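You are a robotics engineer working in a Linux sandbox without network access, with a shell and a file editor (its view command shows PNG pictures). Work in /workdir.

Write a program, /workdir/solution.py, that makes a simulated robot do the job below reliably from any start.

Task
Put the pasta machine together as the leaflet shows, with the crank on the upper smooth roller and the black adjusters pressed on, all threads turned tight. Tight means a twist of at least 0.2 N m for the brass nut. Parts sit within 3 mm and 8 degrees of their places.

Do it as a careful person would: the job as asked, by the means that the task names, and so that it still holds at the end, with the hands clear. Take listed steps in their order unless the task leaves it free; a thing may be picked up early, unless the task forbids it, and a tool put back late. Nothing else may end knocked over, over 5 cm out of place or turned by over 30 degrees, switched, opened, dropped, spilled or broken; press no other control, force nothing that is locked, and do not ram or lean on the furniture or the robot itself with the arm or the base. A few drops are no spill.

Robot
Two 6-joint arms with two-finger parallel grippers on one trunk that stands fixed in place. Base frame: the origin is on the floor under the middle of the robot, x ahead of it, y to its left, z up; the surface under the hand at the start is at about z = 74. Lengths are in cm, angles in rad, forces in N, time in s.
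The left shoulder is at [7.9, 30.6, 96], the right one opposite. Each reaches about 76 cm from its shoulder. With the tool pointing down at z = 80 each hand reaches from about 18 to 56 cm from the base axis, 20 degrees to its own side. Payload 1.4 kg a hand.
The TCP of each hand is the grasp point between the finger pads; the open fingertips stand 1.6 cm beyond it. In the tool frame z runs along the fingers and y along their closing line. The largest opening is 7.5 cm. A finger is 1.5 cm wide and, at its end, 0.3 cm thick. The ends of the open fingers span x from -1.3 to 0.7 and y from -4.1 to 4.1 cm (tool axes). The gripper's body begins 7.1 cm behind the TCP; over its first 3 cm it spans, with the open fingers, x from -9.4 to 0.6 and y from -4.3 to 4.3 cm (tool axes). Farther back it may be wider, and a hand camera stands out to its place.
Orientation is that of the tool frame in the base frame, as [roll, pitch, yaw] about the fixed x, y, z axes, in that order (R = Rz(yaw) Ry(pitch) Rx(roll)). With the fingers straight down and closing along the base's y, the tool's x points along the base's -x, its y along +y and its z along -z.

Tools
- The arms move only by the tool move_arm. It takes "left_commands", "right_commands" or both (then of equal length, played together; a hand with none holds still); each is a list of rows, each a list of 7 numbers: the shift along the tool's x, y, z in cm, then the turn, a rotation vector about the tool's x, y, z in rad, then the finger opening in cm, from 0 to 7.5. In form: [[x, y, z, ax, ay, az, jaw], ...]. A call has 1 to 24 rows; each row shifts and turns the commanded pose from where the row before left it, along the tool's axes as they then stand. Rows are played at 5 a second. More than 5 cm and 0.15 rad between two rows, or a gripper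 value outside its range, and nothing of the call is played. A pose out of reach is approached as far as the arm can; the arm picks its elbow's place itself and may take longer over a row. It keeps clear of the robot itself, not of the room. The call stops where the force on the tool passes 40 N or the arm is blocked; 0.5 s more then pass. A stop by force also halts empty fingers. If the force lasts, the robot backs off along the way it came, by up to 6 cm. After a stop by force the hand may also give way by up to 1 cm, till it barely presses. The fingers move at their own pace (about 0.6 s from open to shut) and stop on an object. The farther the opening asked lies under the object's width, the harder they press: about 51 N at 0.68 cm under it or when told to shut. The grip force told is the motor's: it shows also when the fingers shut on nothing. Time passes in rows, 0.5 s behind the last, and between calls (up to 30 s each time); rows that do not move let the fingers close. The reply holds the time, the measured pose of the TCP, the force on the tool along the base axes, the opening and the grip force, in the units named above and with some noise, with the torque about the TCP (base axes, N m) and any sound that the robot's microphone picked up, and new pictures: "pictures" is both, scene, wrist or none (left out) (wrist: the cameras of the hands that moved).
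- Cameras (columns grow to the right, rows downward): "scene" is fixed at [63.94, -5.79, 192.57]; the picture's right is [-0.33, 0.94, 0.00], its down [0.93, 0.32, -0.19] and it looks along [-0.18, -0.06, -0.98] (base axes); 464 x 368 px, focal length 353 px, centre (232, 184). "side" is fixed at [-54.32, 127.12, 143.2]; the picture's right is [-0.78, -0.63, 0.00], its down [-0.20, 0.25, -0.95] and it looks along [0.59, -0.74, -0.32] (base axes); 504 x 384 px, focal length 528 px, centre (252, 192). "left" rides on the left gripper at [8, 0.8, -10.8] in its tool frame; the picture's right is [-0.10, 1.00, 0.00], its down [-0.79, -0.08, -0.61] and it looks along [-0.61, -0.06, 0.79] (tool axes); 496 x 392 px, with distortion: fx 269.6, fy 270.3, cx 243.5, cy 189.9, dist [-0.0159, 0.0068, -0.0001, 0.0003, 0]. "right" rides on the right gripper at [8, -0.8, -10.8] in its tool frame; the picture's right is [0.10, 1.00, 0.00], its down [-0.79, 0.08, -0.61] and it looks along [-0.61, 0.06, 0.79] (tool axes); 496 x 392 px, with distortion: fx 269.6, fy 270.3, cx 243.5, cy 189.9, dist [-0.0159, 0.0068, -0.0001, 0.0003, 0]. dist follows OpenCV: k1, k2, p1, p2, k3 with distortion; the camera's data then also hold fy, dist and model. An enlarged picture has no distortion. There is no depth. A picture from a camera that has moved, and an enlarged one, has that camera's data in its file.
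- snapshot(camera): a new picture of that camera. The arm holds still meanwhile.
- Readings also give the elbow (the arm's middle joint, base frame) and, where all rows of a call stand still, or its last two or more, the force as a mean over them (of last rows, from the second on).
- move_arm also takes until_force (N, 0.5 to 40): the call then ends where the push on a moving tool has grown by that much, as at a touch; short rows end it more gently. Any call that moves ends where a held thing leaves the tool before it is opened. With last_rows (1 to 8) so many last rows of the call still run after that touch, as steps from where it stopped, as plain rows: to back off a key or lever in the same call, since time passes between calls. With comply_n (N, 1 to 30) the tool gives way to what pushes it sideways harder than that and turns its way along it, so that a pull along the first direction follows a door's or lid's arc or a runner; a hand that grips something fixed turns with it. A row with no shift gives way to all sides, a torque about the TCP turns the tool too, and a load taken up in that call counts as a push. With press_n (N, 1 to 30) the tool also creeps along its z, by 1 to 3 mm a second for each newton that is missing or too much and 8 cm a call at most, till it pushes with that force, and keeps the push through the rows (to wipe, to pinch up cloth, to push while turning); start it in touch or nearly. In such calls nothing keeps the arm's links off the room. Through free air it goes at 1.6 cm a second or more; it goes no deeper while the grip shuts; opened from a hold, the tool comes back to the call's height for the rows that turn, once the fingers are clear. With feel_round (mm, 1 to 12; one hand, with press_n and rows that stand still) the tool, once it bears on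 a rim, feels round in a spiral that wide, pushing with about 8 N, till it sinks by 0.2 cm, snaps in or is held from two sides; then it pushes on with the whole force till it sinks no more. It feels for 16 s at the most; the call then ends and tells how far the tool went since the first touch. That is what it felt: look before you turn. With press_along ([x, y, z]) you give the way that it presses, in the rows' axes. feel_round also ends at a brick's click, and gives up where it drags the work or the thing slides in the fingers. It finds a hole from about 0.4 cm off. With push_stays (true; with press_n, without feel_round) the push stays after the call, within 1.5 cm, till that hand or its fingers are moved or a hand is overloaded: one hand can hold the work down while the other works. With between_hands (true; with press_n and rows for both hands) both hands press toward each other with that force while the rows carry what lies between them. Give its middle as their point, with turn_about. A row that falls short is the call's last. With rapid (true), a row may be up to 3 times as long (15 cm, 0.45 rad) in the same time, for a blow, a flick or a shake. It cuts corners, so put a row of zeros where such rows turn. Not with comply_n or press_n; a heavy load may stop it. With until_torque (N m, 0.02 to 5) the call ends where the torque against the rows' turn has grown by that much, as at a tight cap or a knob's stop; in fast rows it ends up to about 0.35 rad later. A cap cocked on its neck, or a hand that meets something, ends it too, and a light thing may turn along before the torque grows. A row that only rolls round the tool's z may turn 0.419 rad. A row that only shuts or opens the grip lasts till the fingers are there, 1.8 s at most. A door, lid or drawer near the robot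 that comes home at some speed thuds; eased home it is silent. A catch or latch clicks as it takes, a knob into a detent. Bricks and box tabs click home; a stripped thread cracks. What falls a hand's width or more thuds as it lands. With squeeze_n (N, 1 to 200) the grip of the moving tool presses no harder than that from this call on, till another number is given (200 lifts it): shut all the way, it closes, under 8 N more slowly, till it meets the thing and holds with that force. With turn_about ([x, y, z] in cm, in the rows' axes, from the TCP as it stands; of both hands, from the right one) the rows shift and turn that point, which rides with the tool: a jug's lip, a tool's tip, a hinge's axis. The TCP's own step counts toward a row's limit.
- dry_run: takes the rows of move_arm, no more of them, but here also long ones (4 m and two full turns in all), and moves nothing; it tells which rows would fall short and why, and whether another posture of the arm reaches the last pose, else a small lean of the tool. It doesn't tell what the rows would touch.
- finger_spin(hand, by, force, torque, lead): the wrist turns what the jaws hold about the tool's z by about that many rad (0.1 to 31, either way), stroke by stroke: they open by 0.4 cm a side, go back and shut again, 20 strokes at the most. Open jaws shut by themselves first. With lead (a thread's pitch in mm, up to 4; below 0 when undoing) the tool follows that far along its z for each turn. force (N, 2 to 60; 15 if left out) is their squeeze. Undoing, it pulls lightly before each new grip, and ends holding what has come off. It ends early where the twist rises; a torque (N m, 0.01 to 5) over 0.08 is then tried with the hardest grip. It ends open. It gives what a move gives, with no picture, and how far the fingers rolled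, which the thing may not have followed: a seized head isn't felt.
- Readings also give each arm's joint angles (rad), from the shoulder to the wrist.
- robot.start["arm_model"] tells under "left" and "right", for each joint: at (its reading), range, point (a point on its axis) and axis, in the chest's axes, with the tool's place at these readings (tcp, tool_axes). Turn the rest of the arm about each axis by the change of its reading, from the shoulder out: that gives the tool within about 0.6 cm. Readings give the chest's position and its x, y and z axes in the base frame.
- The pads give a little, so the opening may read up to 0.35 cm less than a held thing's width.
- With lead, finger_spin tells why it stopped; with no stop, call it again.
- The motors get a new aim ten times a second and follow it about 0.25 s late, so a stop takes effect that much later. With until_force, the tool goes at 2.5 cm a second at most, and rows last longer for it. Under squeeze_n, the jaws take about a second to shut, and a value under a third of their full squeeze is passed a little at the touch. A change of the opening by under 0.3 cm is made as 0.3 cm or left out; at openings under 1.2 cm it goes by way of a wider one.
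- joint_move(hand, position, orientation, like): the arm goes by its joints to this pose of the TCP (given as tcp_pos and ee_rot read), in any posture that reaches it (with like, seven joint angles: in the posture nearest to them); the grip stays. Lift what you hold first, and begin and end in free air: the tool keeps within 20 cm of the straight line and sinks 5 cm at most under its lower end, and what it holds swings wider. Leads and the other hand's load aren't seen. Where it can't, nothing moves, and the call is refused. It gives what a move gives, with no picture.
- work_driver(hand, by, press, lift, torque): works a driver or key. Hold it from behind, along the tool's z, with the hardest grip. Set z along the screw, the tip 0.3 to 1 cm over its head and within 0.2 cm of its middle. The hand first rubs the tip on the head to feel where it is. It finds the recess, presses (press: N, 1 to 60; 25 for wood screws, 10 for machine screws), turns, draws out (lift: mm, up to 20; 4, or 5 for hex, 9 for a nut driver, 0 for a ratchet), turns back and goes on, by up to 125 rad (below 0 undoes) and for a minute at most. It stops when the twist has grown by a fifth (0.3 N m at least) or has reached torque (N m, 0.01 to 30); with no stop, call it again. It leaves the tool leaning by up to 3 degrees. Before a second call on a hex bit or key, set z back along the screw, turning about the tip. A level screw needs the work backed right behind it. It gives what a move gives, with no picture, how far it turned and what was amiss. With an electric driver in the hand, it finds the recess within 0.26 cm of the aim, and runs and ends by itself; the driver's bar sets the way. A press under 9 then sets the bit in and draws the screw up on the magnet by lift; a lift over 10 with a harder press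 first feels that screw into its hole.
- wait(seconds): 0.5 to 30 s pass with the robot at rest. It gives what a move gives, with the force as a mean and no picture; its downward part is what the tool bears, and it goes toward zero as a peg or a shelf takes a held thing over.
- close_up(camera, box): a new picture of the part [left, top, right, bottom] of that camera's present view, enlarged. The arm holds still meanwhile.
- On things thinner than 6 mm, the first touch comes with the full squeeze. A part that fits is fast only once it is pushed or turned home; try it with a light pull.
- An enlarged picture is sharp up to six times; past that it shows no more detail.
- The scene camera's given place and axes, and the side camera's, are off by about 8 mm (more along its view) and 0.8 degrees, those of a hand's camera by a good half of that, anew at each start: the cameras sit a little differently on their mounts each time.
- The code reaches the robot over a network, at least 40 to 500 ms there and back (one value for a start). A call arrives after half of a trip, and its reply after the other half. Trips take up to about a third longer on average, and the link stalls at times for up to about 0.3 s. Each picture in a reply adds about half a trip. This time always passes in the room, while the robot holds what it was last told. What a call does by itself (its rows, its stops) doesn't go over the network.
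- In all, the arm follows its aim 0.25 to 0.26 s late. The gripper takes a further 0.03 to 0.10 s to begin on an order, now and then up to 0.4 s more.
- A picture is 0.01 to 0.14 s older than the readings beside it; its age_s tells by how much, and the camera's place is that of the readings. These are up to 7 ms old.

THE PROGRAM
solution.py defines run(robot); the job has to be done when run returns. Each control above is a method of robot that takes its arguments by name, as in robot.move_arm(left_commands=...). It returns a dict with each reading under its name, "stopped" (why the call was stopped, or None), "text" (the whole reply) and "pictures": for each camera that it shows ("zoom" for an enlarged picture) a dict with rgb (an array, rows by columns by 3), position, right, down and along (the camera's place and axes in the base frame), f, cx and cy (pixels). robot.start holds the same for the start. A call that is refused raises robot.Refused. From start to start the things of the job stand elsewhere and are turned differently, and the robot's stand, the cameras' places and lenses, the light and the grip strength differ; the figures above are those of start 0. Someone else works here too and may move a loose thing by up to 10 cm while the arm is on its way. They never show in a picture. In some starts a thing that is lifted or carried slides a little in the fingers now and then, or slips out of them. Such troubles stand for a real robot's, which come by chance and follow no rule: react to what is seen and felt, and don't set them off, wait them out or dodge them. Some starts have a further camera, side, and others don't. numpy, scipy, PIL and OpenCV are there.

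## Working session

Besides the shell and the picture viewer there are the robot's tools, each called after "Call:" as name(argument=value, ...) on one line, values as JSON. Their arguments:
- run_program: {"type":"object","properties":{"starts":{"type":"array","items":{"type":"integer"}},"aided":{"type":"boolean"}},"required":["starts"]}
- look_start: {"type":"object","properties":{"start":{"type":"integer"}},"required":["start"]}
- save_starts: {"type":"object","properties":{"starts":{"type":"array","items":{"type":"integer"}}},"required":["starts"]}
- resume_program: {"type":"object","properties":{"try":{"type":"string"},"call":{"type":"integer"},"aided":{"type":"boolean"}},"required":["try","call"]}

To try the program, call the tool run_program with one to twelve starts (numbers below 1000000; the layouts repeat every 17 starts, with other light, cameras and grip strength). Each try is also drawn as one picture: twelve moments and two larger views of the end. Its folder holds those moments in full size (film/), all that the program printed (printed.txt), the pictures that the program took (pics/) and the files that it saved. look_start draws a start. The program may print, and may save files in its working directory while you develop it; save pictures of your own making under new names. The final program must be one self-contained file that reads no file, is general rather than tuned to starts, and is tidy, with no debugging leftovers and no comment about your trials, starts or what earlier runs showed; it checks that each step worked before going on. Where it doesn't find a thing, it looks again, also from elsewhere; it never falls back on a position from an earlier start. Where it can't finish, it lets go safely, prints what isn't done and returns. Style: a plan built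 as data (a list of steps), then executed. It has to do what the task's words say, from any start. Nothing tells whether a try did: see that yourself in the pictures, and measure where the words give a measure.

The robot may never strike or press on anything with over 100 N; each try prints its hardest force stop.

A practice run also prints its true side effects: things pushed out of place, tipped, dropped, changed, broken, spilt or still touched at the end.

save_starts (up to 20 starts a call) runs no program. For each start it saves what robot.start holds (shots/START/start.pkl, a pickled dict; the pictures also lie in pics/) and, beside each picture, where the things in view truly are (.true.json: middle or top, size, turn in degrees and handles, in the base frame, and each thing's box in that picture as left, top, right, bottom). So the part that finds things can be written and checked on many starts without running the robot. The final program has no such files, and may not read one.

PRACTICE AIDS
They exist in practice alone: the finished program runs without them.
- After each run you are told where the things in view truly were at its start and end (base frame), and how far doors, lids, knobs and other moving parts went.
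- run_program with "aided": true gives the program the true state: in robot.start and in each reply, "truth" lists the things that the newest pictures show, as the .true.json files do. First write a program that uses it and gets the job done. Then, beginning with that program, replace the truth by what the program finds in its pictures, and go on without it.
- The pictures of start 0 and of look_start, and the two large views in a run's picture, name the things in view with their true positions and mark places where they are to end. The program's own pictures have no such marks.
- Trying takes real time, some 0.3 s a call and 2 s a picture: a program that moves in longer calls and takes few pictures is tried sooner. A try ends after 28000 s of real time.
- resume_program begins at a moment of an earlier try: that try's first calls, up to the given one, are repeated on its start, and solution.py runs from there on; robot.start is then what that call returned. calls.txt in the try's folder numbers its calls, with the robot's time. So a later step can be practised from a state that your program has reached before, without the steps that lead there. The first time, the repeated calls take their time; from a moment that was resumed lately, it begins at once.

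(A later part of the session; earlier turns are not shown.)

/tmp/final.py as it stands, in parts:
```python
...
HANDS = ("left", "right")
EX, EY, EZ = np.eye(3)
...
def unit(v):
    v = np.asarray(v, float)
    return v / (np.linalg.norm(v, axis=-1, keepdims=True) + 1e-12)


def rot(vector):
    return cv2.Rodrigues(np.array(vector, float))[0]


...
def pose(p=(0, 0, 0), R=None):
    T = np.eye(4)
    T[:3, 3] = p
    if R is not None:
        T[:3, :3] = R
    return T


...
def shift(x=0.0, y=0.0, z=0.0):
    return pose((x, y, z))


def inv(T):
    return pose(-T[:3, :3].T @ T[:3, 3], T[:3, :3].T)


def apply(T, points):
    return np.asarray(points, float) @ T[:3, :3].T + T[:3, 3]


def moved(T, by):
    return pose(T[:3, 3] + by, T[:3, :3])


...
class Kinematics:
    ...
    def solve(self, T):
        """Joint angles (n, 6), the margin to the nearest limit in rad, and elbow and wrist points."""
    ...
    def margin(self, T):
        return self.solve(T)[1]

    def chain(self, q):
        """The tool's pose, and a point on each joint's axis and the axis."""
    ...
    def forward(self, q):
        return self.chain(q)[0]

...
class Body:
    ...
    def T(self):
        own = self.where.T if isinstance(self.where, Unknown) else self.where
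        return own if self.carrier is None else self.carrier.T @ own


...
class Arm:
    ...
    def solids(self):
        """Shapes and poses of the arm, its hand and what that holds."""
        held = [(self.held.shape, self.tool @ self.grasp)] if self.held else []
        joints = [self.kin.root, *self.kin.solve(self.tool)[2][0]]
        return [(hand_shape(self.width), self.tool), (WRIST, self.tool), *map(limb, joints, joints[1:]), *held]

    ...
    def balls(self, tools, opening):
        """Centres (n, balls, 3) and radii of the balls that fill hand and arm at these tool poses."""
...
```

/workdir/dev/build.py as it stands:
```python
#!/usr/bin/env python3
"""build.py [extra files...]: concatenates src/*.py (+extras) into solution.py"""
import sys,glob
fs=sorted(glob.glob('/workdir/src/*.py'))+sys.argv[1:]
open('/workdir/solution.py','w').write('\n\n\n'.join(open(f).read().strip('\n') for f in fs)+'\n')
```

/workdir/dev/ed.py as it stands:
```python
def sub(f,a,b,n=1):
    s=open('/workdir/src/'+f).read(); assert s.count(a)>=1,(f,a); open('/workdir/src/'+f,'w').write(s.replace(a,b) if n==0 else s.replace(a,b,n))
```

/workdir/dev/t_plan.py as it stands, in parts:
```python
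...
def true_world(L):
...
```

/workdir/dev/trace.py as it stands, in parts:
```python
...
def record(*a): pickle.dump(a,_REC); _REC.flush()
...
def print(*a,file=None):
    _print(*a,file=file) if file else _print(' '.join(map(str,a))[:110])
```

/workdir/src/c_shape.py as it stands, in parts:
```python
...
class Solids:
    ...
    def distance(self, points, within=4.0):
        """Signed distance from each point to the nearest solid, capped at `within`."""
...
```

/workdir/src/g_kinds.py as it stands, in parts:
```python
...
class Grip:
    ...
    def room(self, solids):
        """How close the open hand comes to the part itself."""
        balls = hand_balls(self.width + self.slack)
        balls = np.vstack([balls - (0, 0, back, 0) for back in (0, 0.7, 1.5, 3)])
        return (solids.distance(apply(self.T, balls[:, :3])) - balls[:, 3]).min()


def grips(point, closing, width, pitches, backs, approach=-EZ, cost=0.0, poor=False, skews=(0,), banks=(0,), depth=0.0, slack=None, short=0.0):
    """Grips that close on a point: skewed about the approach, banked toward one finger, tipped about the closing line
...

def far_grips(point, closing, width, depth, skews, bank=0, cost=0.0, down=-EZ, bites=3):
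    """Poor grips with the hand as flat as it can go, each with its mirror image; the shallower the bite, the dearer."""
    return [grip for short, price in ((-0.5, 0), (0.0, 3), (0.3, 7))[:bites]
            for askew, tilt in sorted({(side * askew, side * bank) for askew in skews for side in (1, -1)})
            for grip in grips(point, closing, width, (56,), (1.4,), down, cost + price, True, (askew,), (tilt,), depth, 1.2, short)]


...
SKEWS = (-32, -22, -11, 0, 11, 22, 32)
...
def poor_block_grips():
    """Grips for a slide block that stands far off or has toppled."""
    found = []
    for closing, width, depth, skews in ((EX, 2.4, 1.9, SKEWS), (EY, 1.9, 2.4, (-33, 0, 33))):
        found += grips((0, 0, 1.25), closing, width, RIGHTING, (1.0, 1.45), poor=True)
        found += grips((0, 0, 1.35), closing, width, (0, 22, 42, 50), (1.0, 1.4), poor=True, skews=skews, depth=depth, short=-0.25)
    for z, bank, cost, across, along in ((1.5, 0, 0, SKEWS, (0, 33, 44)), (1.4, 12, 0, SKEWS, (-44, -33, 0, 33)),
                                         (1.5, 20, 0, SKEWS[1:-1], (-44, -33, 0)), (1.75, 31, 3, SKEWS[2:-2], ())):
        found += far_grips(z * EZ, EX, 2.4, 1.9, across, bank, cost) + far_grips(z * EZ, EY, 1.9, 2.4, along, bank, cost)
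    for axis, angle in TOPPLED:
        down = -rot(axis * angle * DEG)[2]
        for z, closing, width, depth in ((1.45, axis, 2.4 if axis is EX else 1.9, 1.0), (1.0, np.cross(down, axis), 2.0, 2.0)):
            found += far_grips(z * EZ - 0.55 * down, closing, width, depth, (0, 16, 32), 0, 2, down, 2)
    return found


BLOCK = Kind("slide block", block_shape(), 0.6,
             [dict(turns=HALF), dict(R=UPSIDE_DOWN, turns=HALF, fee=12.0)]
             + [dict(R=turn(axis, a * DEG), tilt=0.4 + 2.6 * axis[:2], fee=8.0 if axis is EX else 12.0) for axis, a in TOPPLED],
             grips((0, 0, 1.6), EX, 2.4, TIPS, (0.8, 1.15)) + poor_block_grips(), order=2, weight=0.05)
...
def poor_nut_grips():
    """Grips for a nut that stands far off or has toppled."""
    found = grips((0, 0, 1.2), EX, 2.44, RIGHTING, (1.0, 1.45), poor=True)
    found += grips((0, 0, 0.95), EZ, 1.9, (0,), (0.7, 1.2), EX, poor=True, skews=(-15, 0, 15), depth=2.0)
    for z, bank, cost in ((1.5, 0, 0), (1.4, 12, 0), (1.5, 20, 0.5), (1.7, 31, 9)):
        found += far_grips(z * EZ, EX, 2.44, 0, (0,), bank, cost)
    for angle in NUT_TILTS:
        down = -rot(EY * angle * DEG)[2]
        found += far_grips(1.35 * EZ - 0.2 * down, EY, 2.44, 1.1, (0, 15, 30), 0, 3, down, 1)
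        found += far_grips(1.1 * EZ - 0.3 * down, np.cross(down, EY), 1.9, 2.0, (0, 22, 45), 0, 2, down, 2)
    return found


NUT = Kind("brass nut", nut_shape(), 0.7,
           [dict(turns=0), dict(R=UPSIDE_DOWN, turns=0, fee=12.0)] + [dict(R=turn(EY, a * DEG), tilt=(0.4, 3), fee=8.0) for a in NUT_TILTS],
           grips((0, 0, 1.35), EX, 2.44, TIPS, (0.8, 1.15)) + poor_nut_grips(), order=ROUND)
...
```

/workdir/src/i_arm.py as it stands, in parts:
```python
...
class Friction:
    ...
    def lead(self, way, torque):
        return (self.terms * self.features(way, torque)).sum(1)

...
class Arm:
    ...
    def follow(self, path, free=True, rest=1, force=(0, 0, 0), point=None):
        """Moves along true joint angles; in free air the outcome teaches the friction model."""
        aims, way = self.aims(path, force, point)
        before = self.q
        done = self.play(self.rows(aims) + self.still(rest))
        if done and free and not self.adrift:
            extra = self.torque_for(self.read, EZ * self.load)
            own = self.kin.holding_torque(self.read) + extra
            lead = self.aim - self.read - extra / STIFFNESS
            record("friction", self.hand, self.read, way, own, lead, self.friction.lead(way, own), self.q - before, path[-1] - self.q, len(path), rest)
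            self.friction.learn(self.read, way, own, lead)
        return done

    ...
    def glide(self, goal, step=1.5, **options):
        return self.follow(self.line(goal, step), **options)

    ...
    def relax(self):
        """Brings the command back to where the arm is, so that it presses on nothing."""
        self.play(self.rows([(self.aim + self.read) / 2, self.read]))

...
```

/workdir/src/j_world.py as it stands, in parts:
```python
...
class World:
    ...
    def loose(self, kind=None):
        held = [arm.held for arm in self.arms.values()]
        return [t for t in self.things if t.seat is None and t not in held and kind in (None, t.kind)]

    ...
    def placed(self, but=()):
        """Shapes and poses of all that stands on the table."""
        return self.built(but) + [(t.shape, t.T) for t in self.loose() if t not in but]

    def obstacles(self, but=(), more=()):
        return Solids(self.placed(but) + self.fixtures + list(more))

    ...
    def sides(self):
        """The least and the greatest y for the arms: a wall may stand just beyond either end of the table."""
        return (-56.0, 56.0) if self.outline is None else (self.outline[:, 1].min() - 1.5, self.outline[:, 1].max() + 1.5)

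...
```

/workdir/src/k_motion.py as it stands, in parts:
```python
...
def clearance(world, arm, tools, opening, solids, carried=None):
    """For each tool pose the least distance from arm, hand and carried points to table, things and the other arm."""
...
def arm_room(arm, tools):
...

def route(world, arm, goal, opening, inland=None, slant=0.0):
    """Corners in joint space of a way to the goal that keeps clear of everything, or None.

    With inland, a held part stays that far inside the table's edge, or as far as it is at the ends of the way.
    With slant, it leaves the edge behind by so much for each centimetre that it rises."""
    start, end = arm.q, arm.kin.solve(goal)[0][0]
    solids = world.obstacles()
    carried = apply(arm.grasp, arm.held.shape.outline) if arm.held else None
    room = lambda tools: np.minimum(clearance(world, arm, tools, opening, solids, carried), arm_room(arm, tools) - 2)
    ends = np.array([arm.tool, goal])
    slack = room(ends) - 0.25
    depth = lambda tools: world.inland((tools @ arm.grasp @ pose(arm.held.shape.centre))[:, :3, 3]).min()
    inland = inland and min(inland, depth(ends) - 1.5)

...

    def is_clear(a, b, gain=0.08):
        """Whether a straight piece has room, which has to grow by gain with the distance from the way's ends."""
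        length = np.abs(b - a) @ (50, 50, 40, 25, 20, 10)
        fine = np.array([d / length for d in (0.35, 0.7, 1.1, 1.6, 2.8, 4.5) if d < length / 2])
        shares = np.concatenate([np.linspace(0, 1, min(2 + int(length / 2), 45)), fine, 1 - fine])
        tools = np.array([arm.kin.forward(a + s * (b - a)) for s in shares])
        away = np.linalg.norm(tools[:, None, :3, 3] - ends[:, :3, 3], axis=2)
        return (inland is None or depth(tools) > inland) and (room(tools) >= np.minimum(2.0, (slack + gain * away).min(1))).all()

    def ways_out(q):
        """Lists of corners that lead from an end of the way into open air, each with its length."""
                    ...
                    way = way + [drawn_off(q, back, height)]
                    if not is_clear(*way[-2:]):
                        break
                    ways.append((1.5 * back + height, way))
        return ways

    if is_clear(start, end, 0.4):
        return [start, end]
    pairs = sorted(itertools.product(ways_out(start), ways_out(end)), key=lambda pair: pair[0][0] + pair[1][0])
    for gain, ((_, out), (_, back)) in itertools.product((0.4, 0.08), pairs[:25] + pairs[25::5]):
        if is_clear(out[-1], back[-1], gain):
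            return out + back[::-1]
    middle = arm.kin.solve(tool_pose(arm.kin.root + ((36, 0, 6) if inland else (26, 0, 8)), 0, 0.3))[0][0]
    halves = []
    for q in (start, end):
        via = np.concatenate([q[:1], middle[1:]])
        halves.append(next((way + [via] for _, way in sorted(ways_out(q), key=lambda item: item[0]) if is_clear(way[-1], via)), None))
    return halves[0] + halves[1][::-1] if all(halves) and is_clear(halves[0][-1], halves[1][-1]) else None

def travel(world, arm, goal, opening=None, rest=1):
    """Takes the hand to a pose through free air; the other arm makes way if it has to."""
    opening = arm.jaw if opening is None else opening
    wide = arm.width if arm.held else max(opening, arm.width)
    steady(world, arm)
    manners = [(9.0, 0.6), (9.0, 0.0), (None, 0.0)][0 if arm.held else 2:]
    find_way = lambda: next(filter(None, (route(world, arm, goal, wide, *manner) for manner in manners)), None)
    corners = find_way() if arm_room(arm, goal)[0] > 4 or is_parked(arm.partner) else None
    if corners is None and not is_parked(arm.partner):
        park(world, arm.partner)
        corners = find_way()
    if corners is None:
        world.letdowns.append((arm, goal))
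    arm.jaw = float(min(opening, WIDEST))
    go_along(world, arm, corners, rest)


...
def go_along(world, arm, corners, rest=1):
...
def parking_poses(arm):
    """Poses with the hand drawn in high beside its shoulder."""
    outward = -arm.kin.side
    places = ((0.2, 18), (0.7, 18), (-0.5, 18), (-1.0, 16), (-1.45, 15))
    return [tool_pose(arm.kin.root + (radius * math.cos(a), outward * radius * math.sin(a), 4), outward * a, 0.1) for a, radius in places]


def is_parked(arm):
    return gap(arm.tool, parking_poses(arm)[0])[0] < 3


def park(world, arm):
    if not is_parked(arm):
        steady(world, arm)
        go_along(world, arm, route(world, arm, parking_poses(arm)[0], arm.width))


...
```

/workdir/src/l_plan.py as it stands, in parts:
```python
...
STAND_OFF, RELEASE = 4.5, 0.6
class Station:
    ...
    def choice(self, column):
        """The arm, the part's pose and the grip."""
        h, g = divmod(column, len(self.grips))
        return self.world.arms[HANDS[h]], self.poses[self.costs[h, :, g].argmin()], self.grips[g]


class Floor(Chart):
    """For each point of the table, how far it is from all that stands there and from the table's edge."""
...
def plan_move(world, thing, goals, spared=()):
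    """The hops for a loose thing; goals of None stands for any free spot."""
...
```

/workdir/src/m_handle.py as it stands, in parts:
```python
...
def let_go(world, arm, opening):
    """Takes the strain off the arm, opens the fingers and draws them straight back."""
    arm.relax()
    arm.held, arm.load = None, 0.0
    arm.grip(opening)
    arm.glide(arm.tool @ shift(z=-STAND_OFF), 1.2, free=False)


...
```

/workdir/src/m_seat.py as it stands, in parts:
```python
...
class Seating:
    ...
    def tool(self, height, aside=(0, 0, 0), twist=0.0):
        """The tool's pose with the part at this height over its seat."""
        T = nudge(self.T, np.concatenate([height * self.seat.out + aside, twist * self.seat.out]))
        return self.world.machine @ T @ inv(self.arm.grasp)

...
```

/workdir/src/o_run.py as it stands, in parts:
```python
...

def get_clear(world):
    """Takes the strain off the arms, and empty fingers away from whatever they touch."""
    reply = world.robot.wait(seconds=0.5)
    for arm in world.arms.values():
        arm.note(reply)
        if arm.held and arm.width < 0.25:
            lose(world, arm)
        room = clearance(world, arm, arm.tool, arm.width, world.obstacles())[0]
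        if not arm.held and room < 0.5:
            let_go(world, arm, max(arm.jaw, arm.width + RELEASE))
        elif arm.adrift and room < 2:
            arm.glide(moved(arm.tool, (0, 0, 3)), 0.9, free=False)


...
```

```bash
cd /workdir/dev; python3 - <<'E'
from ed import sub
sub('g_kinds.py','''def far_grips(point, closing, width, depth, skews, bank=0, cost=0.0, down=-EZ, bites=3):
    """Poor grips with the hand as flat as it can go, each with its mirror image; the shallower the bite, the dearer."""
    return [grip for short, price in ((-0.5, 0), (0.0, 3), (0.3, 7))[:bites]
            for askew, tilt in sorted({(side * askew, side * bank) for askew in skews for side in (1, -1)})
            for grip in grips(point, closing, width, (56,), (1.4,), down, cost + price, True, (askew,), (tilt,), depth, 1.2, short)]
''','''def far_grips(point, closing, width, depth, skews, bank=0, cost=0.0, down=-EZ, bites=3):
    """Poor grips with the hand as flat as it can go, each with its mirror image; the shallower the bite, the dearer."""
    return [grip for short, price in ((-0.5, 0), (-0.25, 2), (0.0, 5))[:bites]
            for askew, tilt in sorted({(side * askew, side * bank) for askew in skews for side in (1, -1)})
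            for grip in grips(point, closing, width, (56,), (1.4,), down, cost + price, True, (askew,), (tilt,), depth, 1.2 - 0.3 * (bank > 20), short)]
''')
sub('g_kinds.py',"(1.75, 31, 3, SKEWS[2:-2], ())","(1.55, 26, 2, SKEWS[2:-2], (-44, -33, 0))")
sub('g_kinds.py',"(1.7, 31, 9)","(1.55, 26, 3)")
sub('g_kinds.py',"(0, 16, 32), 0, 2, down, 2)","(0, 16, 32), 0, 2, down)")
sub('g_kinds.py',"(0, 22, 45), 0, 2, down, 2)","(0, 22, 45), 0, 2, down)")
E
cd ..; python3 dev/build.py dev/trace.py; (python3 /tmp/b7.py 0 & python3 /tmp/b7.py 1; wait)
```

```text
Traceback (most recent call last):
  File "/tmp/b7.py", line 2, in <module>
    from t_bite5 import *
  File "/workdir/dev/t_bite5.py", line 1, in <module>
    from t_bite4 import *
  File "/workdir/dev/t_bite4.py", line 1, in <module>
    from t_bite2 import *
  File "/workdir/dev/t_bite2.py", line 1, in <module>
    from t_plan import *
  File "/workdir/dev/t_plan.py", line 7, in <module>
    found=pickle.load(open('data/found.pkl','rb'))
                      ~~~~^^^^^^^^^^^^^^^^^^^^^^^
FileNotFoundError: [Errno 2] No such file or directory: 'data/found.pkl'
Traceback (most recent call last):
  File "/tmp/b7.py", line 2, in <module>
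    from t_bite5 import *
  File "/workdir/dev/t_bite5.py", line 1, in <module>
    from t_bite4 import *
  File "/workdir/dev/t_bite4.py", line 1, in <module>
    from t_bite2 import *
  File "/workdir/dev/t_bite2.py", line 1, in <module>
    from t_plan import *
  File "/workdir/dev/t_plan.py", line 7, in <module>
    found=pickle.load(open('data/found.pkl','rb'))
                      ~~~~^^^^^^^^^^^^^^^^^^^^^^^
FileNotFoundError: [Errno 2] No such file or directory: 'data/found.pkl'
```

```bash
cd /workdir; for s in 2 3 9 118 133; do echo == $s; grep -E "GRIP|FAR|TROUBLE|LOST|stopped" runs/059_start$s/log.txt | cut -c1-140 | grep -B2 -A1 -E "no free way|stopped" | head -40; done 2>/dev/null | head -120
```

```text
== 2
c45 p25 t83 GRIP slide block r 51.4 rest 0 w 2.4 cost 5.2 [ 0.69 -0.    1.27] bank 0
c53 p27 t98 TROUBLE the right arm finds no free way 
c78 p41 t124 GRIP brass nut r 41.2 rest 0 w 2.44 cost 5.5 [0.71 0.19 1.27] bank -20
--
c127 p61 t224 GRIP slide block r 31.4 rest 0 w 2.4 cost 0.0 [0.  0.  1.4] bank -0
c145 p65 t256 GRIP slide block r 54.0 rest 0 w 1.9 cost 6.3 [ 0.69 -0.    1.27] bank -0
c156 p68 t278 TEXT ['heard: thud', 'stopped in row 7 (right hand): the held thing left the tool; the commanded pose is now the measured one'
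c156 p68 t278 stopped right stopped in row 7 (right hand): the held thing left the tool; the commanded pose is now the measured one
c157 p68 t280 LOST slide block [40.01 16.32 92.85]
--
c227 p100 t392 FAR ok 0
c227 p100 t392 GRIP brass nut r 40.3 rest 0 w 2.44 cost 5.5 [0.71 0.19 1.27] bank -20
c244 p104 t424 TROUBLE the right arm finds no free way 
== 3
c123 p62 t223 FAR ok 0
c123 p62 t223 GRIP brass nut r 33.9 rest 0 w 2.44 cost 4.2 [0.64 0.09 1.23] bank -12
c138 p66 t256 TEXT ['stopped in row 18 (right hand): the arm was blocked; the commanded pose is now the measured one'] None
c138 p66 t256 stopped right stopped in row 18 (right hand): the arm was blocked; the commanded pose is now the measured one
c183 p99 t298 FAR begin brass nut [72.68 -8.   74.89] 0.91
--
c202 p103 t348 TROUBLE no pick 
c218 p114 t376 GRIP slide block r 56.3 rest 0 w 1.9 cost 14.5 [0.16 0.08 1.87] bank -12
c227 p117 t390 TROUBLE the right arm finds no free way 
c278 p151 t466 GRIP brass nut r 38.1 rest 0 w 2.44 cost 4.2 [0.64 0.09 1.23] bank -12
--
c328 p169 t554 FAR ok 0
c329 p169 t559 GRIP slide block r 37.8 rest 0 w 2.4 cost 9.1 [0.81 0.39 1.34] bank -31
c339 p171 t575 TROUBLE the left arm finds no free way 
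c361 p183 t626 GRIP slide block r 38.7 rest 0 w 2.4 cost 0.0 [0.11 0.   1.39] bank 0
== 9
c443 p197 t914 FAR ok 0
c444 p197 t920 GRIP slide block r 32.8 rest 0 w 2.4 cost 10.0 [0.25 0.   1.93] bank 1
c455 p199 t945 TEXT ['stopped in row 22 (left hand): the force on the tool passed its limit at 40 N (the readings are from after the stop); 
c455 p199 t945 stopped left stopped in row 22 (left hand): the force on the tool passed its limit at 40 N (the readings are from after the s
c455 p199 t945 TROUBLE the left arm was stopped on its way 
c483 p213 t1004 GRIP brass nut r 49.7 rest 0 w 2.44 cost 0.7 [0.15 0.   1.52] bank -0
== 118
c142 p58 t284 TROUBLE the fingers missed the slide block 
c158 p70 t305 GRIP slide block r 62.5 rest 0 w 1.9 cost 7.5 [0.6  0.08 1.2 ] bank -12
c171 p73 t327 TROUBLE the right arm finds no free way 
c196 p86 t372 GRIP brass nut r 51.7 rest 0 w 2.44 cost 4.2 [0.64 0.09 1.23] bank -12
--
c469 p183 t881 FAR begin slide block [73.33 52.1  74.89] 0.87
c470 p183 t896 GRIP slide block r 70.9 rest 0 w 1.9 cost 8.3 [ 0.67 -0.17  1.25] bank 20
c485 p186 t927 TEXT ['heard: thud, thud', 'stopped in row 24 (left hand): the held thing left the tool; the commanded pose is now the measur
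c485 p186 t927 stopped left stopped in row 24 (left hand): the held thing left the tool; the commanded pose is now the measured one
c486 p186 t929 LOST slide block [ 46.06 -10.58  94.36]
== 133
c46 p24 t109 GRIP slide block r 52.3 rest 0 w 2.4 cost 7.2 [ 0.67 -0.17  1.25] bank 20
c55 p27 t125 TROUBLE the left arm finds no free way 
c80 p41 t173 GRIP brass nut r 66.5 rest 0 w 2.44 cost 5.5 [ 0.71 -0.19  1.27] bank 20
--
c294 p133 t572 TROUBLE the fingers missed the slide block 
c312 p146 t604 GRIP slide block r 41.8 rest 0 w 2.4 cost 9.4 [ 0.32 -0.08  1.62] bank 12
c322 p149 t622 TROUBLE the left arm finds no free way 
c347 p163 t656 FAR no chain
```

```bash
cd /workdir/dev; (python3 /tmp/b7.py 0 & python3 /tmp/b7.py 1; wait); bash lg.sh 059_start2 45 78 | cut -c1-200 | head -60; cat lg.sh; ls ../runs/059_start2 | head -30
```

```text
1000 274
brass nut 0 32 any 73.0/73.0 t4 73.0 t8 726 726 726 726 726 726 726 726 726 726 726 726 726 726 726 726 726 726
brass nut 1 2 any 70.4/70.4 t4 70.4 t8 0 0 0 0 0 0 0 0 0 0 0 0 0 0 0 0 0 0
brass nut 2 76 any 70.8/71.7 t4 70.8 t8 708 718 710 714 714 726 734 718 718 716 724 714 716 714 714 714 710 714
1000 274
slide block 0 270 any 71.6/72.6 t4 71.6 t8 728 726 714 714 722 730 730 724 724 728 726 714 714 722 730 730 724 724
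brass nut 3 56 any 70.8/71.7 t4 70.8 t8 708 718 716 710 714 714 716 712 722 718 722 712 716 714 726 732 716 710
slide block 1 4 any 66.2/68.7 t4 66.2 t8 704 694 662 680 702 702 680 662 694 704 694 662 680 702 702 680 662 694
slide block 2 85 any 71.0/71.6 t4 71.0 t8 716 716 712 712 708 708 712 712 716 716 728 720 712 718 718 712 714 716
slide block 3 77 any 71.2/71.7 t4 70.2 t8 716 728 720 704 710 710 704 684 708 716 712 714 694 716 716 694 714 712
slide block 4 77 any 71.2/71.8 t4 71.2 t8 712 712 706 712 716 722 732 720 718 720 718 712 716 716 716 712 706 712
slide block 5 67 any 71.2/71.8 t4 71.0 t8 712 712 710 692 708 716 714 706 704 716 704 706 714 716 726 736 724 712
c45 sight right support .80 seen 832 strain 2.1 [.07 -.02 -0.] [.2 -.06 -0.]
c45 GRIP slide block r 51.4 rest 0 w 2.4 cost 5.2 [.69 -0. 1.27] bank 0
c47 rivals [((.81), 1.0, .0, 0)]
c47 thing slide block score .81 [-.21 .15 .3] turn 1.5 [26.7 17.04 75.23]
c47 pick right slide block off .40 1.5 room .23 margin .86
c49 closing [.02 .03 .04]
c53 held slide block support .85 seen 143 [.01 .06 .06] [-.54 -.88 .59] width 2.29
c53 TROUBLE the right arm finds no free way 
c58 held slide block support .88 seen 143 [0. 0. -0.] [.03 .03 -.07] width 2.29
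c60 put slide block [.28 -.18 -.06]
c78 sight None support .87 seen 867 strain .0 [.03 .02 -.01] [-.01 .01 -0.]
c78 GRIP brass nut r 41.2 rest 0 w 2.44 cost 5.5 [.71 .19 1.27] bank -20
#!/bin/bash
# lg.sh dir from to [grep -v pattern]
awk -v a=$2 -v b=$3 '{n=substr($1,2)+0; if ($1 ~ /^c[0-9]/ && n>=a && n<=b) print}' /workdir/runs/$1/log.txt | grep -Ev "${4:- survey |CHECKPOINT}" | sed -E 's/ p[0-9]+ t[0-9]+//; s/np.float64//g; s/  +/ /g; s/\[ /[/g; s/ \]/]/g; s/(^|[^0-9])0\.([0-9])/\1.\2/g' | cut -c1-200
calls.txt
film
film.png
log.txt
ov
pics
printed.txt
rec.pkl
solution.py
view_109.pkl
view_17.pkl
view_175.pkl
view_206.pkl
view_78.pkl
```

```bash
cd /workdir/dev; cat t_plan.py; sed -n 1,140p ../src/j_world.py
```

```text
from lib import *
import os
import lib; lib.trace=lambda *a: None
cv2.setNumThreads(1)
class Fake:
    def __init__(s): s.start=start(0)
found=pickle.load(open('data/found.pkl','rb'))
EDGE=[-69,-50,-57,-51,-53,-64,-53,-64,-54,-55,-53.5,-64,-49.5,-58,-58.5,-55,-55]
def true_world(L):
    w=World(Fake()); K={k.name:k for k in KIT}; e=EDGE[L]; w.outline=np.array([(24,e),(24,e+121),(85,e+121),(85,e)],np.float32)
    for a in w.arms.values(): a.read=a.kin.solve(parking_poses(a)[0])[0][0]
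    add=lambda k,T: w.things.append(Thing(Sighting(k,T,spread(.1,1),1)))
    for t in truth(L):
        n=t['name']
        if 'base' in n: w.calibration.machine=true_pose(t); w.has_machine=True
        elif 'crank' in n: add(CRANK,pz(*t['centre'],t['yaw'])@shift(-4,-2.75,0)@turn(EX,QUARTER))
        elif 'nut' not in n:
            T=true_pose(t)
            if 'bar' in n: T=pz(*t['centre'],t['yaw'])@shift(z=-1.1)
            add(K[n],T)
    for n,T,_ in found[L+17]:
        if 'rack' in n or n in('adjuster','brass nut'): add(K[n],moved(T,(0,0,74-apply(T,K[n].shape.corners)[:,2].min())))
    for t in w.things: t.T=moved(t.T,(float(os.environ.get("DX",0)),0,0)); t.examined=True
    w.calibration.machine=moved(w.machine,(float(os.environ.get("DX",0)),0,0))
    return w
def sim(L):
    w=true_world(L); t0=time.time(); out=['%d'%L]; hand={}
    def pick_(world,arm,thing,T,grip):
        hand['t']=thing; out.append('%s%s%.0f%s'%(thing.kind.name.split()[-1][:2],arm.hand[0].upper(),math.degrees(math.acos(-(T@grip.T)[2,2])),'p'*grip.poor)); return True
    def put_(world,arm,T): hand['t'].T=T; out[-1]+='~'
    lib.pick=pick_; lib.put_down=put_; lib.use=lambda w,a:a; lib.look_over_table=lambda w:None; lib.search_closely=lambda *a:None
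    def slide(w): w.calibration.machine=w.berth; out.append('berth%s'%w.berth[:2,3].round().tolist()); w.berth=None
    lib.slide_base=slide; lib.learn_arms=lambda *a:None
    try:
        bring_base_near(w); gather(w); out.append('|')
        for s in SEATS[:int(os.environ.get("N",99))]:
            try: arm,T=fetch(w,s); hand['t'].seat=inv(w.machine)@T; out[-1]=out[-1][2:] if not out[-2].endswith('~') else out[-1]
            except Trouble as e:
                out.append('FAIL(%s %s)'%(e,[t.centre[:2].round().astype(int).tolist() for t in w.loose(s.kind)]))
                if w.loose(s.kind): w.loose(s.kind)[0].seat=s.T
    except Trouble as e: out.append('FAIL(%s)'%e)
    print(' '.join(out),'%.0fs'%(time.time()-t0),flush=True)
if __name__=='__main__':
    for L in sys.argv[1:]: sim(int(L))
# ---------------------------------------------------------------- what is where

class Thing:
    """A part or rack: loose on the table, in a hand, or seated at a pose in the machine's frame (proven once seen there)."""

    def __init__(self, sighting):
        self.kind, self.shape = sighting.kind, sighting.kind.shape
        self.T, self.cov, self.score, self.lead = sighting.T, sighting.cov, sighting.score, sighting.lead
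        self.seat, self.proven, self.snapped, self.fell = None, False, False, False
        self.sighted_at, self.shifts, self.examined, self.pin = sighting.centre, 0, False, np.zeros(4)

    @property
    def centre(self):
        return apply(self.T, self.shape.centre)


STAND = Shape().block((-20, 14.5), (-42, 42), (0, 90)).block((-20, 17.6), (-42, 42), (0, 87.5)).finish()


class World:
    """The robot's picture of the table, and the looks that keep it true."""

    def __init__(self, robot):
        self.robot = robot
        self.calibration = Calibration(74.0)
        self.arms = {hand: Arm(robot, hand, self.calibration) for hand in HANDS}
        self.arms["left"].partner, self.arms["right"].partner = self.arms["right"], self.arms["left"]
        self.lens = robot.start["pictures"]["scene"]
        self.things, self.fixtures, self.outline = [], [(STAND, np.eye(4))], None
        self.has_machine, self.berth = False, None
        self.filled, self.refuted, self.letdowns = {}, [], []
        self.fallen, self.drops, self.orderly = set(), {}, None

    @property
    def machine(self):
        return self.calibration.machine

    @property
    def level(self):
        return self.calibration.level

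    def loose(self, kind=None):
        held = [arm.held for arm in self.arms.values()]
        return [t for t in self.things if t.seat is None and t not in held and kind in (None, t.kind)]

    def built(self, but=()):
        seated = [(t.shape, self.machine @ t.seat) for t in self.things if t.seat is not None and t not in but]
        return [(BASE.shape, self.machine)] * self.has_machine + seated

    def placed(self, but=()):
        """Shapes and poses of all that stands on the table."""
        return self.built(but) + [(t.shape, t.T) for t in self.loose() if t not in but]

    def obstacles(self, but=(), more=()):
        return Solids(self.placed(but) + self.fixtures + list(more))

    def inland(self, points):
        """How far points lie inside the table's outline."""
        return np.array([cv2.pointPolygonTest(self.outline, p[:2].tolist(), True) for p in np.reshape(points, (-1, 3))])

    def inward(self, point):
        """The level direction that leads from a point away from the table's edge."""
        return unit(np.array([np.subtract(*self.inland([point + 2 * d, point - 2 * d])) for d in (EX, EY)] + [0.0]) + 1e-6 * EX)

    def raised(self, shape, T):
        """The pose, lifted out of the table if a fit has sunk it in."""
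        return moved(T, (0, 0, max(0.0, self.level - apply(T, shape.corners)[:, 2].min())))

    @property
    def sides(self):
        """The least and the greatest y for the arms: a wall may stand just beyond either end of the table."""
        return (-56.0, 56.0) if self.outline is None else (self.outline[:, 1].min() - 1.5, self.outline[:, 1].max() + 1.5)

    def on_table(self, point):
        return self.inland(point)[0] > -2

    def unfound(self):
        """The kinds of parts of which too few have been seen for sure."""
        is_sure = lambda t: t.score > 0.6 or t not in self.loose()
        return [kind for kind, count in KIT.items() if kind.grips and sum(t.kind is kind and is_sure(t) for t in self.things) < count]

    def reserved(self):
        """Patches of the table that stay free for the machine and for the hands at its ends."""
        patch = np.array([(x, y, 0) for x in (-16, 21) for y in (-9, 9)])
        place = apply(self.machine if self.berth is None else self.berth, patch)
        return [np.vstack([apply(self.machine, patch), place, place + (12, 0, 0)])]

    def forget(self, thing):
        """Strikes out a thing that is not where it was believed to be."""
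        self.things.remove(thing)
        if thing.seat is not None:
            self.fallen.add(thing.kind)
        self.filled = {seat: part for seat, part in self.filled.items() if part is not thing}

    # -- pictures

    def expected_view(self, arm=None):
        """A camera's present view, without taking a picture."""
        if arm is None:
            return View(self.lens, self.calibration.scene(camera_pose(self.lens)))
        return View(dict(arm.lens, dist=0), arm.camera)

    def sees_machine(self, arm, tool, held, T, opening):
        """Whether the hand's camera would make out the machine past the fingers and a held shape at T."""
        view = self.expected_view(arm)
        view.T = tool @ arm.mount
        blockers = Solids(self.built() + [(held, T), (hand_shape(opening), tool)])
        return sum(len(view.visible(shape, P, blockers, 250)) for shape, P in self.built() if shape in LANDMARKS) > 150

    def shows_machine(self, arm, tools):
        """For each tool pose, whether the hand's camera has a good part of the base, a frame or a bar in its picture."""
        view, cameras, shares = self.expected_view(arm), tools @ arm.mount, [np.zeros(len(tools))]
        for shape, T in self.built():
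            if shape in LANDMARKS:
                local = (apply(T, shape.spots) - cameras[:, None, :3, 3]) @ cameras[:, :3, :3]
                shares.append((np.abs(local[..., :2]) * view.f < local[..., 2:] * view.size / 2).all(2).mean(1))
        return np.max(shares, 0) > 0.45

    def close_up(self, arm, points, border=0.0):
        """An enlarged picture, by a hand's camera or else the scene's, that shows these points."""
        whole = self.expected_view(arm)
        points = np.reshape(points, (-1, 3))
        pixels, pad = whole.project(points), border * whole.scale(points.mean(0))
        low, high = np.clip(pixels.min(0) - pad, 0, whole.size), np.clip(pixels.max(0) + pad, 0, whole.size)
        half = whole.size / 2 * np.clip(((high - low) / whole.size).max(), 1 / 6, 1)
        middle = np.clip((low + high) / 2, half, whole.size - half)
        box = np.round(np.concatenate([middle - half, middle + half])).astype(int).tolist()
        reply = self.robot.close_up(camera=arm.hand if arm else "scene", box=box)
        if arm and arm.hand + "_tcp_pos" in reply:
            arm.note(reply)
        return View(reply["pictures"]["zoom"], self.expected_view(arm).T)

    def arm_mask(self, view, poses):
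        mask = np.zeros(view.size[::-1], np.uint8)
        for arm, T in poses:
            centres, radii = arm.balls(T, arm.width)
            for centre, radius in zip(centres[0], radii):
                if (centre - view.T[:3, 3]) @ view.T[:3, 2] > 3:
                    cv2.circle(mask, view.project(centre).astype(int).tolist(), int((radius + 1.2) * view.scale(centre)), 1, -1)
        return mask > 0
```

```bash
cd /workdir/dev; cat > t_way.py <<'E'
from t_plan import *
def setq(arm,T): arm.read=arm.kin.solve(T)[0][0]; arm.torque=np.zeros(6)
def way(w,arm,goal,op):
    manners=[(9.0,0.6),(9.0,0.0),(None,0.0)][0 if arm.held else 2:]
    for k,m in enumerate(manners):
        r=lib.route(w,arm,goal,op,*m)
        if r is not None: return k
    return None
def trial(L,n,lo=62,hi=71.8):
    w=true_world(L); rng=np.random.default_rng(L); res=[]; bad=[]
    for a in w.arms.values(): a.torque=np.zeros(6)
    for i in range(n):
        kind=(BLOCK,NUT)[i%2]; thing=w.loose(kind)[0]; T0=thing.T
        floor=Floor(w,w.placed([thing])+w.fixtures[1:])
        for _ in range(4000):
            arm=w.arms[HANDS[rng.integers(2)]]; a=rng.uniform(-.7,.7); p=arm.kin.root+rng.uniform(lo,hi)*np.array([math.cos(a),math.sin(a),0]); p[2]=w.level
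            if floor.room(p[None])[0]>3: break
        thing.T=pose(p,rot(EZ*rng.uniform(0,6.28))); chain=plan_move(w,thing,None)
        if chain:
            start,col,spot=chain[0]; arm,T,g=start.choice(col); tool=T@g.T; park_=parking_poses(arm)[0]
            setq(arm,park_); arm.width=7.5; r1=way(w,arm,tool@shift(z=-STAND_OFF),7.5)
            setq(arm,tool@shift(z=-STAND_OFF)); arm.width=g.width+g.slack; r3=way(w,arm,park_,arm.width)
            setq(arm,moved(tool,(0,0,2.8))); arm.held=thing; arm.width=g.width; arm.hold=inv(arm.mount)@inv(g.T)
            goal=moved(spot.choice(col)[1]@g.T,(0,0,2.5)); r2=way(w,arm,goal,g.width)
            res.append((r1,r2,r3))
            if None in res[-1]: bad.append((L,i,arm.hand,tool,g,T,goal,res[-1],kind.name))
            arm.held=None; setq(arm,park_); arm.width=7.5
        else: res.append('-')
        thing.T=T0
    print(L,' '.join(''.join('X' if x is None else str(x) for x in r) for r in res),flush=True)
    return [(a,b,c,d,(e.T,e.width,e.slack),f,g,h,k) for a,b,c,d,e,f,g,h,k in bad]
if __name__=='__main__':
    bad=[]
    for L in sys.argv[2:]: bad+=trial(int(L),10)
    pickle.dump(bad,open(sys.argv[1],'wb'))
E
(time python3 t_way.py /tmp/w0.pkl 2 3 14 & python3 t_way.py /tmp/w1.pkl 16 9 13; wait) 2>&1 | tail -20
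```

```text
16 000 000 - 000 000 X00 000 000 000 000
2 000 000 000 000 X2X 000 000 000 000 000
9 000 - - 000 000 000 000 000 000 000
3 000 000 000 - 000 000 000 000 000 X0X
13 000 000 000 000 - 000 000 000 000 -
14 010 000 010 000 000 000 000 000 - 000

real	1m54.171s
user	1m53.724s
sys	0m0.410s
```

```bash
cd /workdir/dev; cat > t_way2.py <<'E'
from t_way import *
bad=pickle.load(open('/tmp/w0.pkl','rb'))+pickle.load(open('/tmp/w1.pkl','rb'))
for L,i,hand,tool,(gT,gw,gs),T,goal,res,kn in bad:
    w=true_world(L); arm=w.arms[hand]
    for a in w.arms.values(): a.torque=np.zeros(6)
    kind=BLOCK if 'block' in kn else NUT; thing=w.loose(kind)[0]; thing.T=T
    so=tool@shift(z=-STAND_OFF); setq(arm,so); arm.width=gw+gs; solids=w.obstacles()
    print(L,hand,res,'tcp',so[:3,3].round(1),'q',arm.q.round(2),'sides',w.sides)
    for op in (7.5,gw+gs):
        c,r=arm.balls(so,op); d=solids.distance(c[0],8)-r; k=d.argmin(); hz=c[0,:,2]-74-r; sy=np.minimum(c[0,:,1]-w.sides[0],w.sides[1]-c[0,:,1])-r
        print('  op',op,'solid %.2f ball'%d[k],apply(inv(so),c[0,k]).round(1),r[k].round(1),'floor %.2f'%hz.min(),'side %.2f'%sy.min(),'other %.1f'%arm_room(arm,so)[0])
    q=arm.q
    for h in (.5,1,2,4,8,13):
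        Tq=moved(so,(0,0,h)); m=arm.kin.margin(Tq)[0]; q2=q-np.eye(6)[1]*h/60
        print('    h',h,'margin %.2f'%m,'clear %.2f'%clearance(w,arm,Tq,gw+gs,solids)[0],' shoulder %.2f'%clearance(w,arm,arm.kin.forward(q2),gw+gs,solids)[0], 'back %.2f'%clearance(w,arm,so@shift(z=-h),gw+gs,solids)[0])
E
python3 t_way2.py
```

```text
2 right (None, 2, None) tcp [ 71.4 -17.4  78.8] q [ 0.2   1.16  1.08 -0.08  1.63  0.04] sides (np.float32(-58.5), np.float32(65.5))
  op 7.5 solid 0.82 ball [  8.5  -0.8 -11.8] 1.6 floor 2.80 side 24.75 other 47.7
  op 4.242162032818512 solid 0.82 ball [  8.5  -0.8 -11.8] 1.6 floor 2.80 side 24.75 other 47.7
    h 0.5 margin 0.59 clear 0.82  shoulder 0.91 back 0.60
    h 1 margin 0.59 clear 0.82  shoulder 0.99 back 0.42
    h 2 margin 0.58 clear 0.82  shoulder 1.16 back -0.08
    h 4 margin 0.57 clear 0.82  shoulder 1.46 back -0.97
    h 8 margin 0.52 clear 1.52  shoulder 2.04 back 0.20
    h 13 margin 0.40 clear 2.95  shoulder 2.95 back 2.67
3 right (None, 0, None) tcp [66.8 -5.6 78.6] q [ 0.33  1.13  1.16 -0.1   1.24 -0.48] sides (np.float32(-52.5), np.float32(71.5))
  op 7.5 solid 0.52 ball [  8.5  -0.8 -11.8] 1.6 floor 2.46 side 19.37 other 43.0
  op 3.6399999999999997 solid 0.52 ball [  8.5  -0.8 -11.8] 1.6 floor 2.80 side 19.37 other 43.0
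    h 0.5 margin 0.67 clear 0.52  shoulder 0.57 back 0.22
    h 1 margin 0.67 clear 0.52  shoulder 0.62 back -0.07
    h 2 margin 0.67 clear 0.52  shoulder 0.72 back -0.47
    h 4 margin 0.66 clear 0.52  shoulder 0.91 back -1.83
    h 8 margin 0.61 clear 1.29  shoulder 1.37 back -0.22
    h 13 margin 0.51 clear 2.95  shoulder 2.95 back 2.41
16 right (None, 0, 0) tcp [63.5 -7.5 79. ] q [ 0.36  1.    1.33 -0.06  1.52 -0.04] sides (np.float32(-56.5), np.float32(67.5))
  op 7.5 solid 1.76 ball [-0.6  5.  -4.2] 1.3 floor 3.51 side 23.42 other 41.5
  op 3.74 solid 2.44 ball [-0.6  3.2 -7.2] 1.4 floor 3.51 side 23.42 other 41.5
    h 0.5 margin 0.83 clear 2.44  shoulder 2.45 back 2.45
    h 1 margin 0.83 clear 2.44  shoulder 2.46 back 2.47
    h 2 margin 0.83 clear 2.44  shoulder 2.48 back 2.45
    h 4 margin 0.81 clear 2.54  shoulder 2.57 back 2.71
    h 8 margin 0.75 clear 2.95  shoulder 2.95 back 2.95
    h 13 margin 0.64 clear 2.95  shoulder 2.95 back 2.95
```

```bash
cd /workdir/dev; python3 - <<'E'
from ed import sub
sub('k_motion.py','''def route(world, arm, goal, opening, inland=None, slant=0.0):
    """Corners in joint space of a way to the goal that keeps clear of everything, or None.

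    With inland, a held part stays that far inside the table's edge, or as far as it is at the ends of the way.
    With slant, it leaves the edge behind by so much for each centimetre that it rises."""
''','''def route(world, arm, goal, opening, inland=None, slant=0.0, growth=0.08):
    """Corners in joint space of a way to the goal that keeps clear of everything, or None.

    With inland, a held part stays that far inside the table's edge, or as far as it is at the ends of the way.
    With slant, it leaves the edge behind by so much for each centimetre that it rises.
    growth is the room that each centimetre out of a tight place has to gain."""
''')
sub('k_motion.py','def is_clear(a, b, gain=0.08):','def is_clear(a, b, gain=growth):')
sub('k_motion.py','''def travel(world, arm, goal, opening=None, rest=1):''','''def find_way(world, arm, goal, opening):
    """The most careful route that there is to a pose, or None."""
    manners = [dict(inland=9.0, slant=0.6), dict(inland=9.0)] * bool(arm.held) + [{}, dict(growth=0.0)]
    return next(filter(None, (route(world, arm, goal, opening, **manner) for manner in manners)), None)


def travel(world, arm, goal, opening=None, rest=1):''')
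sub('k_motion.py','''    manners = [(9.0, 0.6), (9.0, 0.0), (None, 0.0)][0 if arm.held else 2:]
    find_way = lambda: next(filter(None, (route(world, arm, goal, wide, *manner) for manner in manners)), None)
    corners = find_way() if arm_room(arm, goal)[0] > 4 or is_parked(arm.partner) else None
    if corners is None and not is_parked(arm.partner):
        park(world, arm.partner)
        corners = find_way()
''','''    corners = find_way(world, arm, goal, wide) if arm_room(arm, goal)[0] > 4 or is_parked(arm.partner) else None
    if corners is None and not is_parked(arm.partner):
        park(world, arm.partner)
        corners = find_way(world, arm, goal, wide)
''')
sub('k_motion.py','go_along(world, arm, route(world, arm, parking_poses(arm)[0], arm.width))','go_along(world, arm, find_way(world, arm, parking_poses(arm)[0], arm.width))')
sub('k_motion.py','''    pairs = sorted(itertools.product(ways_out(start), ways_out(end)), key=lambda pair: pair[0][0] + pair[1][0])
    for gain, ((_, out), (_, back)) in itertools.product((0.4, 0.08), pairs[:25] + pairs[25::5]):''','''    pairs = sorted(itertools.product(ways_out(start), ways_out(end)), key=lambda pair: pair[0][0] + pair[1][0])
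    for gain, ((_, out), (_, back)) in itertools.product((0.4, 0.08), pairs[:25] + pairs[25::5]):''')
E
grep -n "route(\|let_go(" ../src/*.py; bash lg.sh 059_start9 444 460; grep -n "^45[3-6]" ../runs/059_start9/calls.txt | cut -c1-200;  bash lg.sh 059_start3 123 142
```

```text
../src/k_motion.py:42:def route(world, arm, goal, opening, inland=None, slant=0.0, growth=0.08):
../src/k_motion.py:105:    return next(filter(None, (route(world, arm, goal, opening, **manner) for manner in manners)), None)
../src/m_handle.py:95:        let_go(world, arm, grip.width + grip.slack + 0.5)
../src/m_handle.py:138:def let_go(world, arm, opening):
../src/m_handle.py:163:    let_go(world, arm, arm.width + max(1.0, arm.gripped.slack))
../src/m_seat.py:271:        let_go(self.world, self.arm, self.width + RELEASE + 0.1)
../src/m_thread.py:108:    let_go(world, arm, Screwing.OPEN)
../src/n_job.py:94:        let_go(world, arm, 3.5)
../src/o_run.py:39:            let_go(world, arm, max(arm.jaw, arm.width + RELEASE))
c444 GRIP slide block r 32.8 rest 0 w 2.4 cost 10.0 [.25 0. 1.93] bank 1
c446 rivals [((.91), 1.0, .0, 0)]
c446 thing slide block score .91 [.02 .03 -.01] turn 1.7 [35.24 15.22 74.93]
c446 pick left slide block off .09 1.7 room .12 margin .31
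c449 closing [.05 .06 -.07]
c453 held slide block support .77 seen 129 [-.05 .02 -.02] [-.05 -.16 -.07] width 2.29
c455 TEXT ['stopped in row 22 (left hand): the force on the tool passed its limit at 40 N (the readings are from after the stop); the commanded pose is now the measured one'] None
c455 stopped left stopped in row 22 (left hand): the force on the tool passed its limit at 40 N (the readings are from after the stop); the commanded pose is now the measured one
c455 TROUBLE the left arm was stopped on its way 
453:453 937.9 s close_up
454:454 939.3 s joint_move
455:455 945.2 s move_arm
456:456 946.6 s wait
c123 FAR ok 0
c123 GRIP brass nut r 33.9 rest 0 w 2.44 cost 4.2 [.64 .09 1.23] bank -12
c126 rivals [((.82), 1.0, .0, 0)]
c126 thing brass nut score .82 [-.24 -.04 .05] turn .1 [38.67 -38.21 74.94]
c126 pick right brass nut off .25 .1 room .40 margin .52
c129 closing [-.05 -.11 .14]
c133 held brass nut support .64 seen 104 [.04 -.01 0.] [.02 -.08 .03] width 2.34
c134 held brass nut support .44 seen 122 [-.15 .01 -.02] [.06 .14 -.15] width 2.34
c134 held brass nut support .53 seen 110 [-.55 -.02 -.64] [.63 -1.73 -.67] width 2.34
c136 held brass nut support .57 seen 106 [-0. -0. -0.] [.02 -.15 -.03] width 2.34
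c136 held brass nut support .76 seen 155 [-.04 .02 -.02] [.2 -7.43 -.41] width 2.34
c138 TEXT ['stopped in row 18 (right hand): the arm was blocked; the commanded pose is now the measured one'] None
c138 stopped right stopped in row 18 (right hand): the arm was blocked; the commanded pose is now the measured one
c138 put brass nut [-.98 -.27 -.36]
```

```bash
cd /workdir/dev; python3 - <<'E'
from ed import sub
sub('m_handle.py','''def let_go(world, arm, opening):
    """Takes the strain off the arm, opens the fingers and draws them straight back."""
    arm.relax()
    arm.held, arm.load = None, 0.0
    arm.grip(opening)
    arm.glide(arm.tool @ shift(z=-STAND_OFF), 1.2, free=False)
''','''def let_go(arm, opening, way=None):
    """Takes the strain off the arm, opens the fingers and draws them away, straight back unless a way is given."""
    arm.relax()
    arm.held, arm.load = None, 0.0
    arm.grip(opening)
    arm.glide(moved(arm.tool, -STAND_OFF * arm.tool[:3, 2] if way is None else way), 1.2, free=False)
''')
sub('m_handle.py','let_go(world, arm, grip.width','let_go(arm, grip.width')
sub('m_handle.py','let_go(world, arm, arm.width','let_go(arm, arm.width')
sub('m_seat.py','let_go(self.world, self.arm,','let_go(self.arm,')
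sub('m_thread.py','let_go(world, arm,','let_go(arm,')
sub('n_job.py','let_go(world, arm,','let_go(arm,')
sub('o_run.py','''            let_go(world, arm, max(arm.jaw, arm.width + RELEASE))
''','''            opening = max(arm.jaw, arm.width + RELEASE)
            let_go(arm, opening, way_out(world, arm, opening))
''')
sub('o_run.py','''def get_clear(world):''','''def way_out(world, arm, opening):
    """The step that best takes the open fingers out of a tight place: straight back, or else upward."""
    back = -arm.tool[:3, 2]
    ways = [STAND_OFF * unit(back + rise * EZ) for rise in (0, 1, 20)]
    rooms = [clearance(world, arm, [moved(arm.tool, share * way) for share in (0.3, 0.6, 1)], opening, world.obstacles()) for way in ways]
    return ways[np.argmax(np.minimum(rooms, 0.5).sum(1) + (0.3, 0, 0))]


def get_clear(world):''')
sub('i_arm.py','''        before = self.q
        done''','''        done''')
sub('i_arm.py','''            record("friction", self.hand, self.read, way, own, lead, self.friction.lead(way, own), self.q - before, path[-1] - self.q, len(path), rest)
''','')
sub('t_way.py','''    manners=[(9.0,0.6),(9.0,0.0),(None,0.0)][0 if arm.held else 2:]''','''    manners=[(9.0,0.6),(9.0,0.0),(None,0.0),(None,0,0)][0 if arm.held else 2:]''') if False else None
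E
sed -i 's/manners=\[(9.0,0.6),(9.0,0.0),(None,0.0)\]/manners=[(9.0,0.6),(9.0,0.0),(None,0.0),(None,0,0)]/' t_way.py; cd ..; python3 dev/build.py dev/trace.py; cd dev;  (python3 t_way.py /tmp/w0.pkl 2 3 & python3 t_way.py /tmp/w1.pkl 16 5; wait) 2>&1 | tail; tail -12 ../runs/059_start9/printed.txt | cut -c1-250; ls ../runs/059_start9/film; tail -3 ../runs/059_start9/calls.txt
```

```text
2 000 000 000 000 121 000 000 000 000 000
Traceback (most recent call last):
  File "/workdir/dev/t_way.py", line 34, in <module>
    for L in sys.argv[2:]: bad+=trial(int(L),10)
                                ~~~~~^^^^^^^^^^^
  File "/workdir/dev/t_way.py", line 13, in trial
    kind=(BLOCK,NUT)[i%2]; thing=w.loose(kind)[0]; T0=thing.T
                                 ~~~~~~~~~~~~~^^^
IndexError: list index out of range
3 000 000 000 - 000 000 000 000 000 101
[0, 1, 0, 0, 'X', 0, 0, 0]
00_0s.png
01_63s.png
02_103s.png
03_163s.png
04_278s.png
05_413s.png
06_549s.png
07_724s.png
08_824s.png
09_981s.png
10_1096s.png
11_1287s.png
612 1280.4 s move_arm
613 1285.7 s move_arm
614 1286.9 s joint_move
```

```bash
cd /workdir; cat > /tmp/x.py <<'E'
def main(robot):
    print(robot.start['text'][:1500])
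    for c in ('scene','left'):
        r=robot.snapshot(camera=c); cv2.imwrite('probe_%s.png'%c, r['pictures'][c]['rgb'][...,::-1])
E
python3 dev/build.py dev/trace.py /tmp/x.py; tail -12 solution.py
```

```text
def record_view(v):
    w=copy.copy(v); w.maps={}; w.paints=None; d=dict(w.__dict__); d['rgb']=cv2.imencode('.jpg',v.rgb,[cv2.IMWRITE_JPEG_QUALITY,97,cv2.IMWRITE_JPEG_SAMPLING_FACTOR,cv2.IMWRITE_JPEG_SAMPLING_FACTOR_444])[1]
    pickle.dump(d,open('view_%d.pkl'%_N[0],'wb'))
_print=print
def print(*a,file=None):
    _print(*a,file=file) if file else _print(' '.join(map(str,a))[:110])


def main(robot):
    print(robot.start['text'][:1500])
    for c in ('scene','left'):
        r=robot.snapshot(camera=c); cv2.imwrite('probe_%s.png'%c, r['pictures'][c]['rgb'][...,::-1])
```

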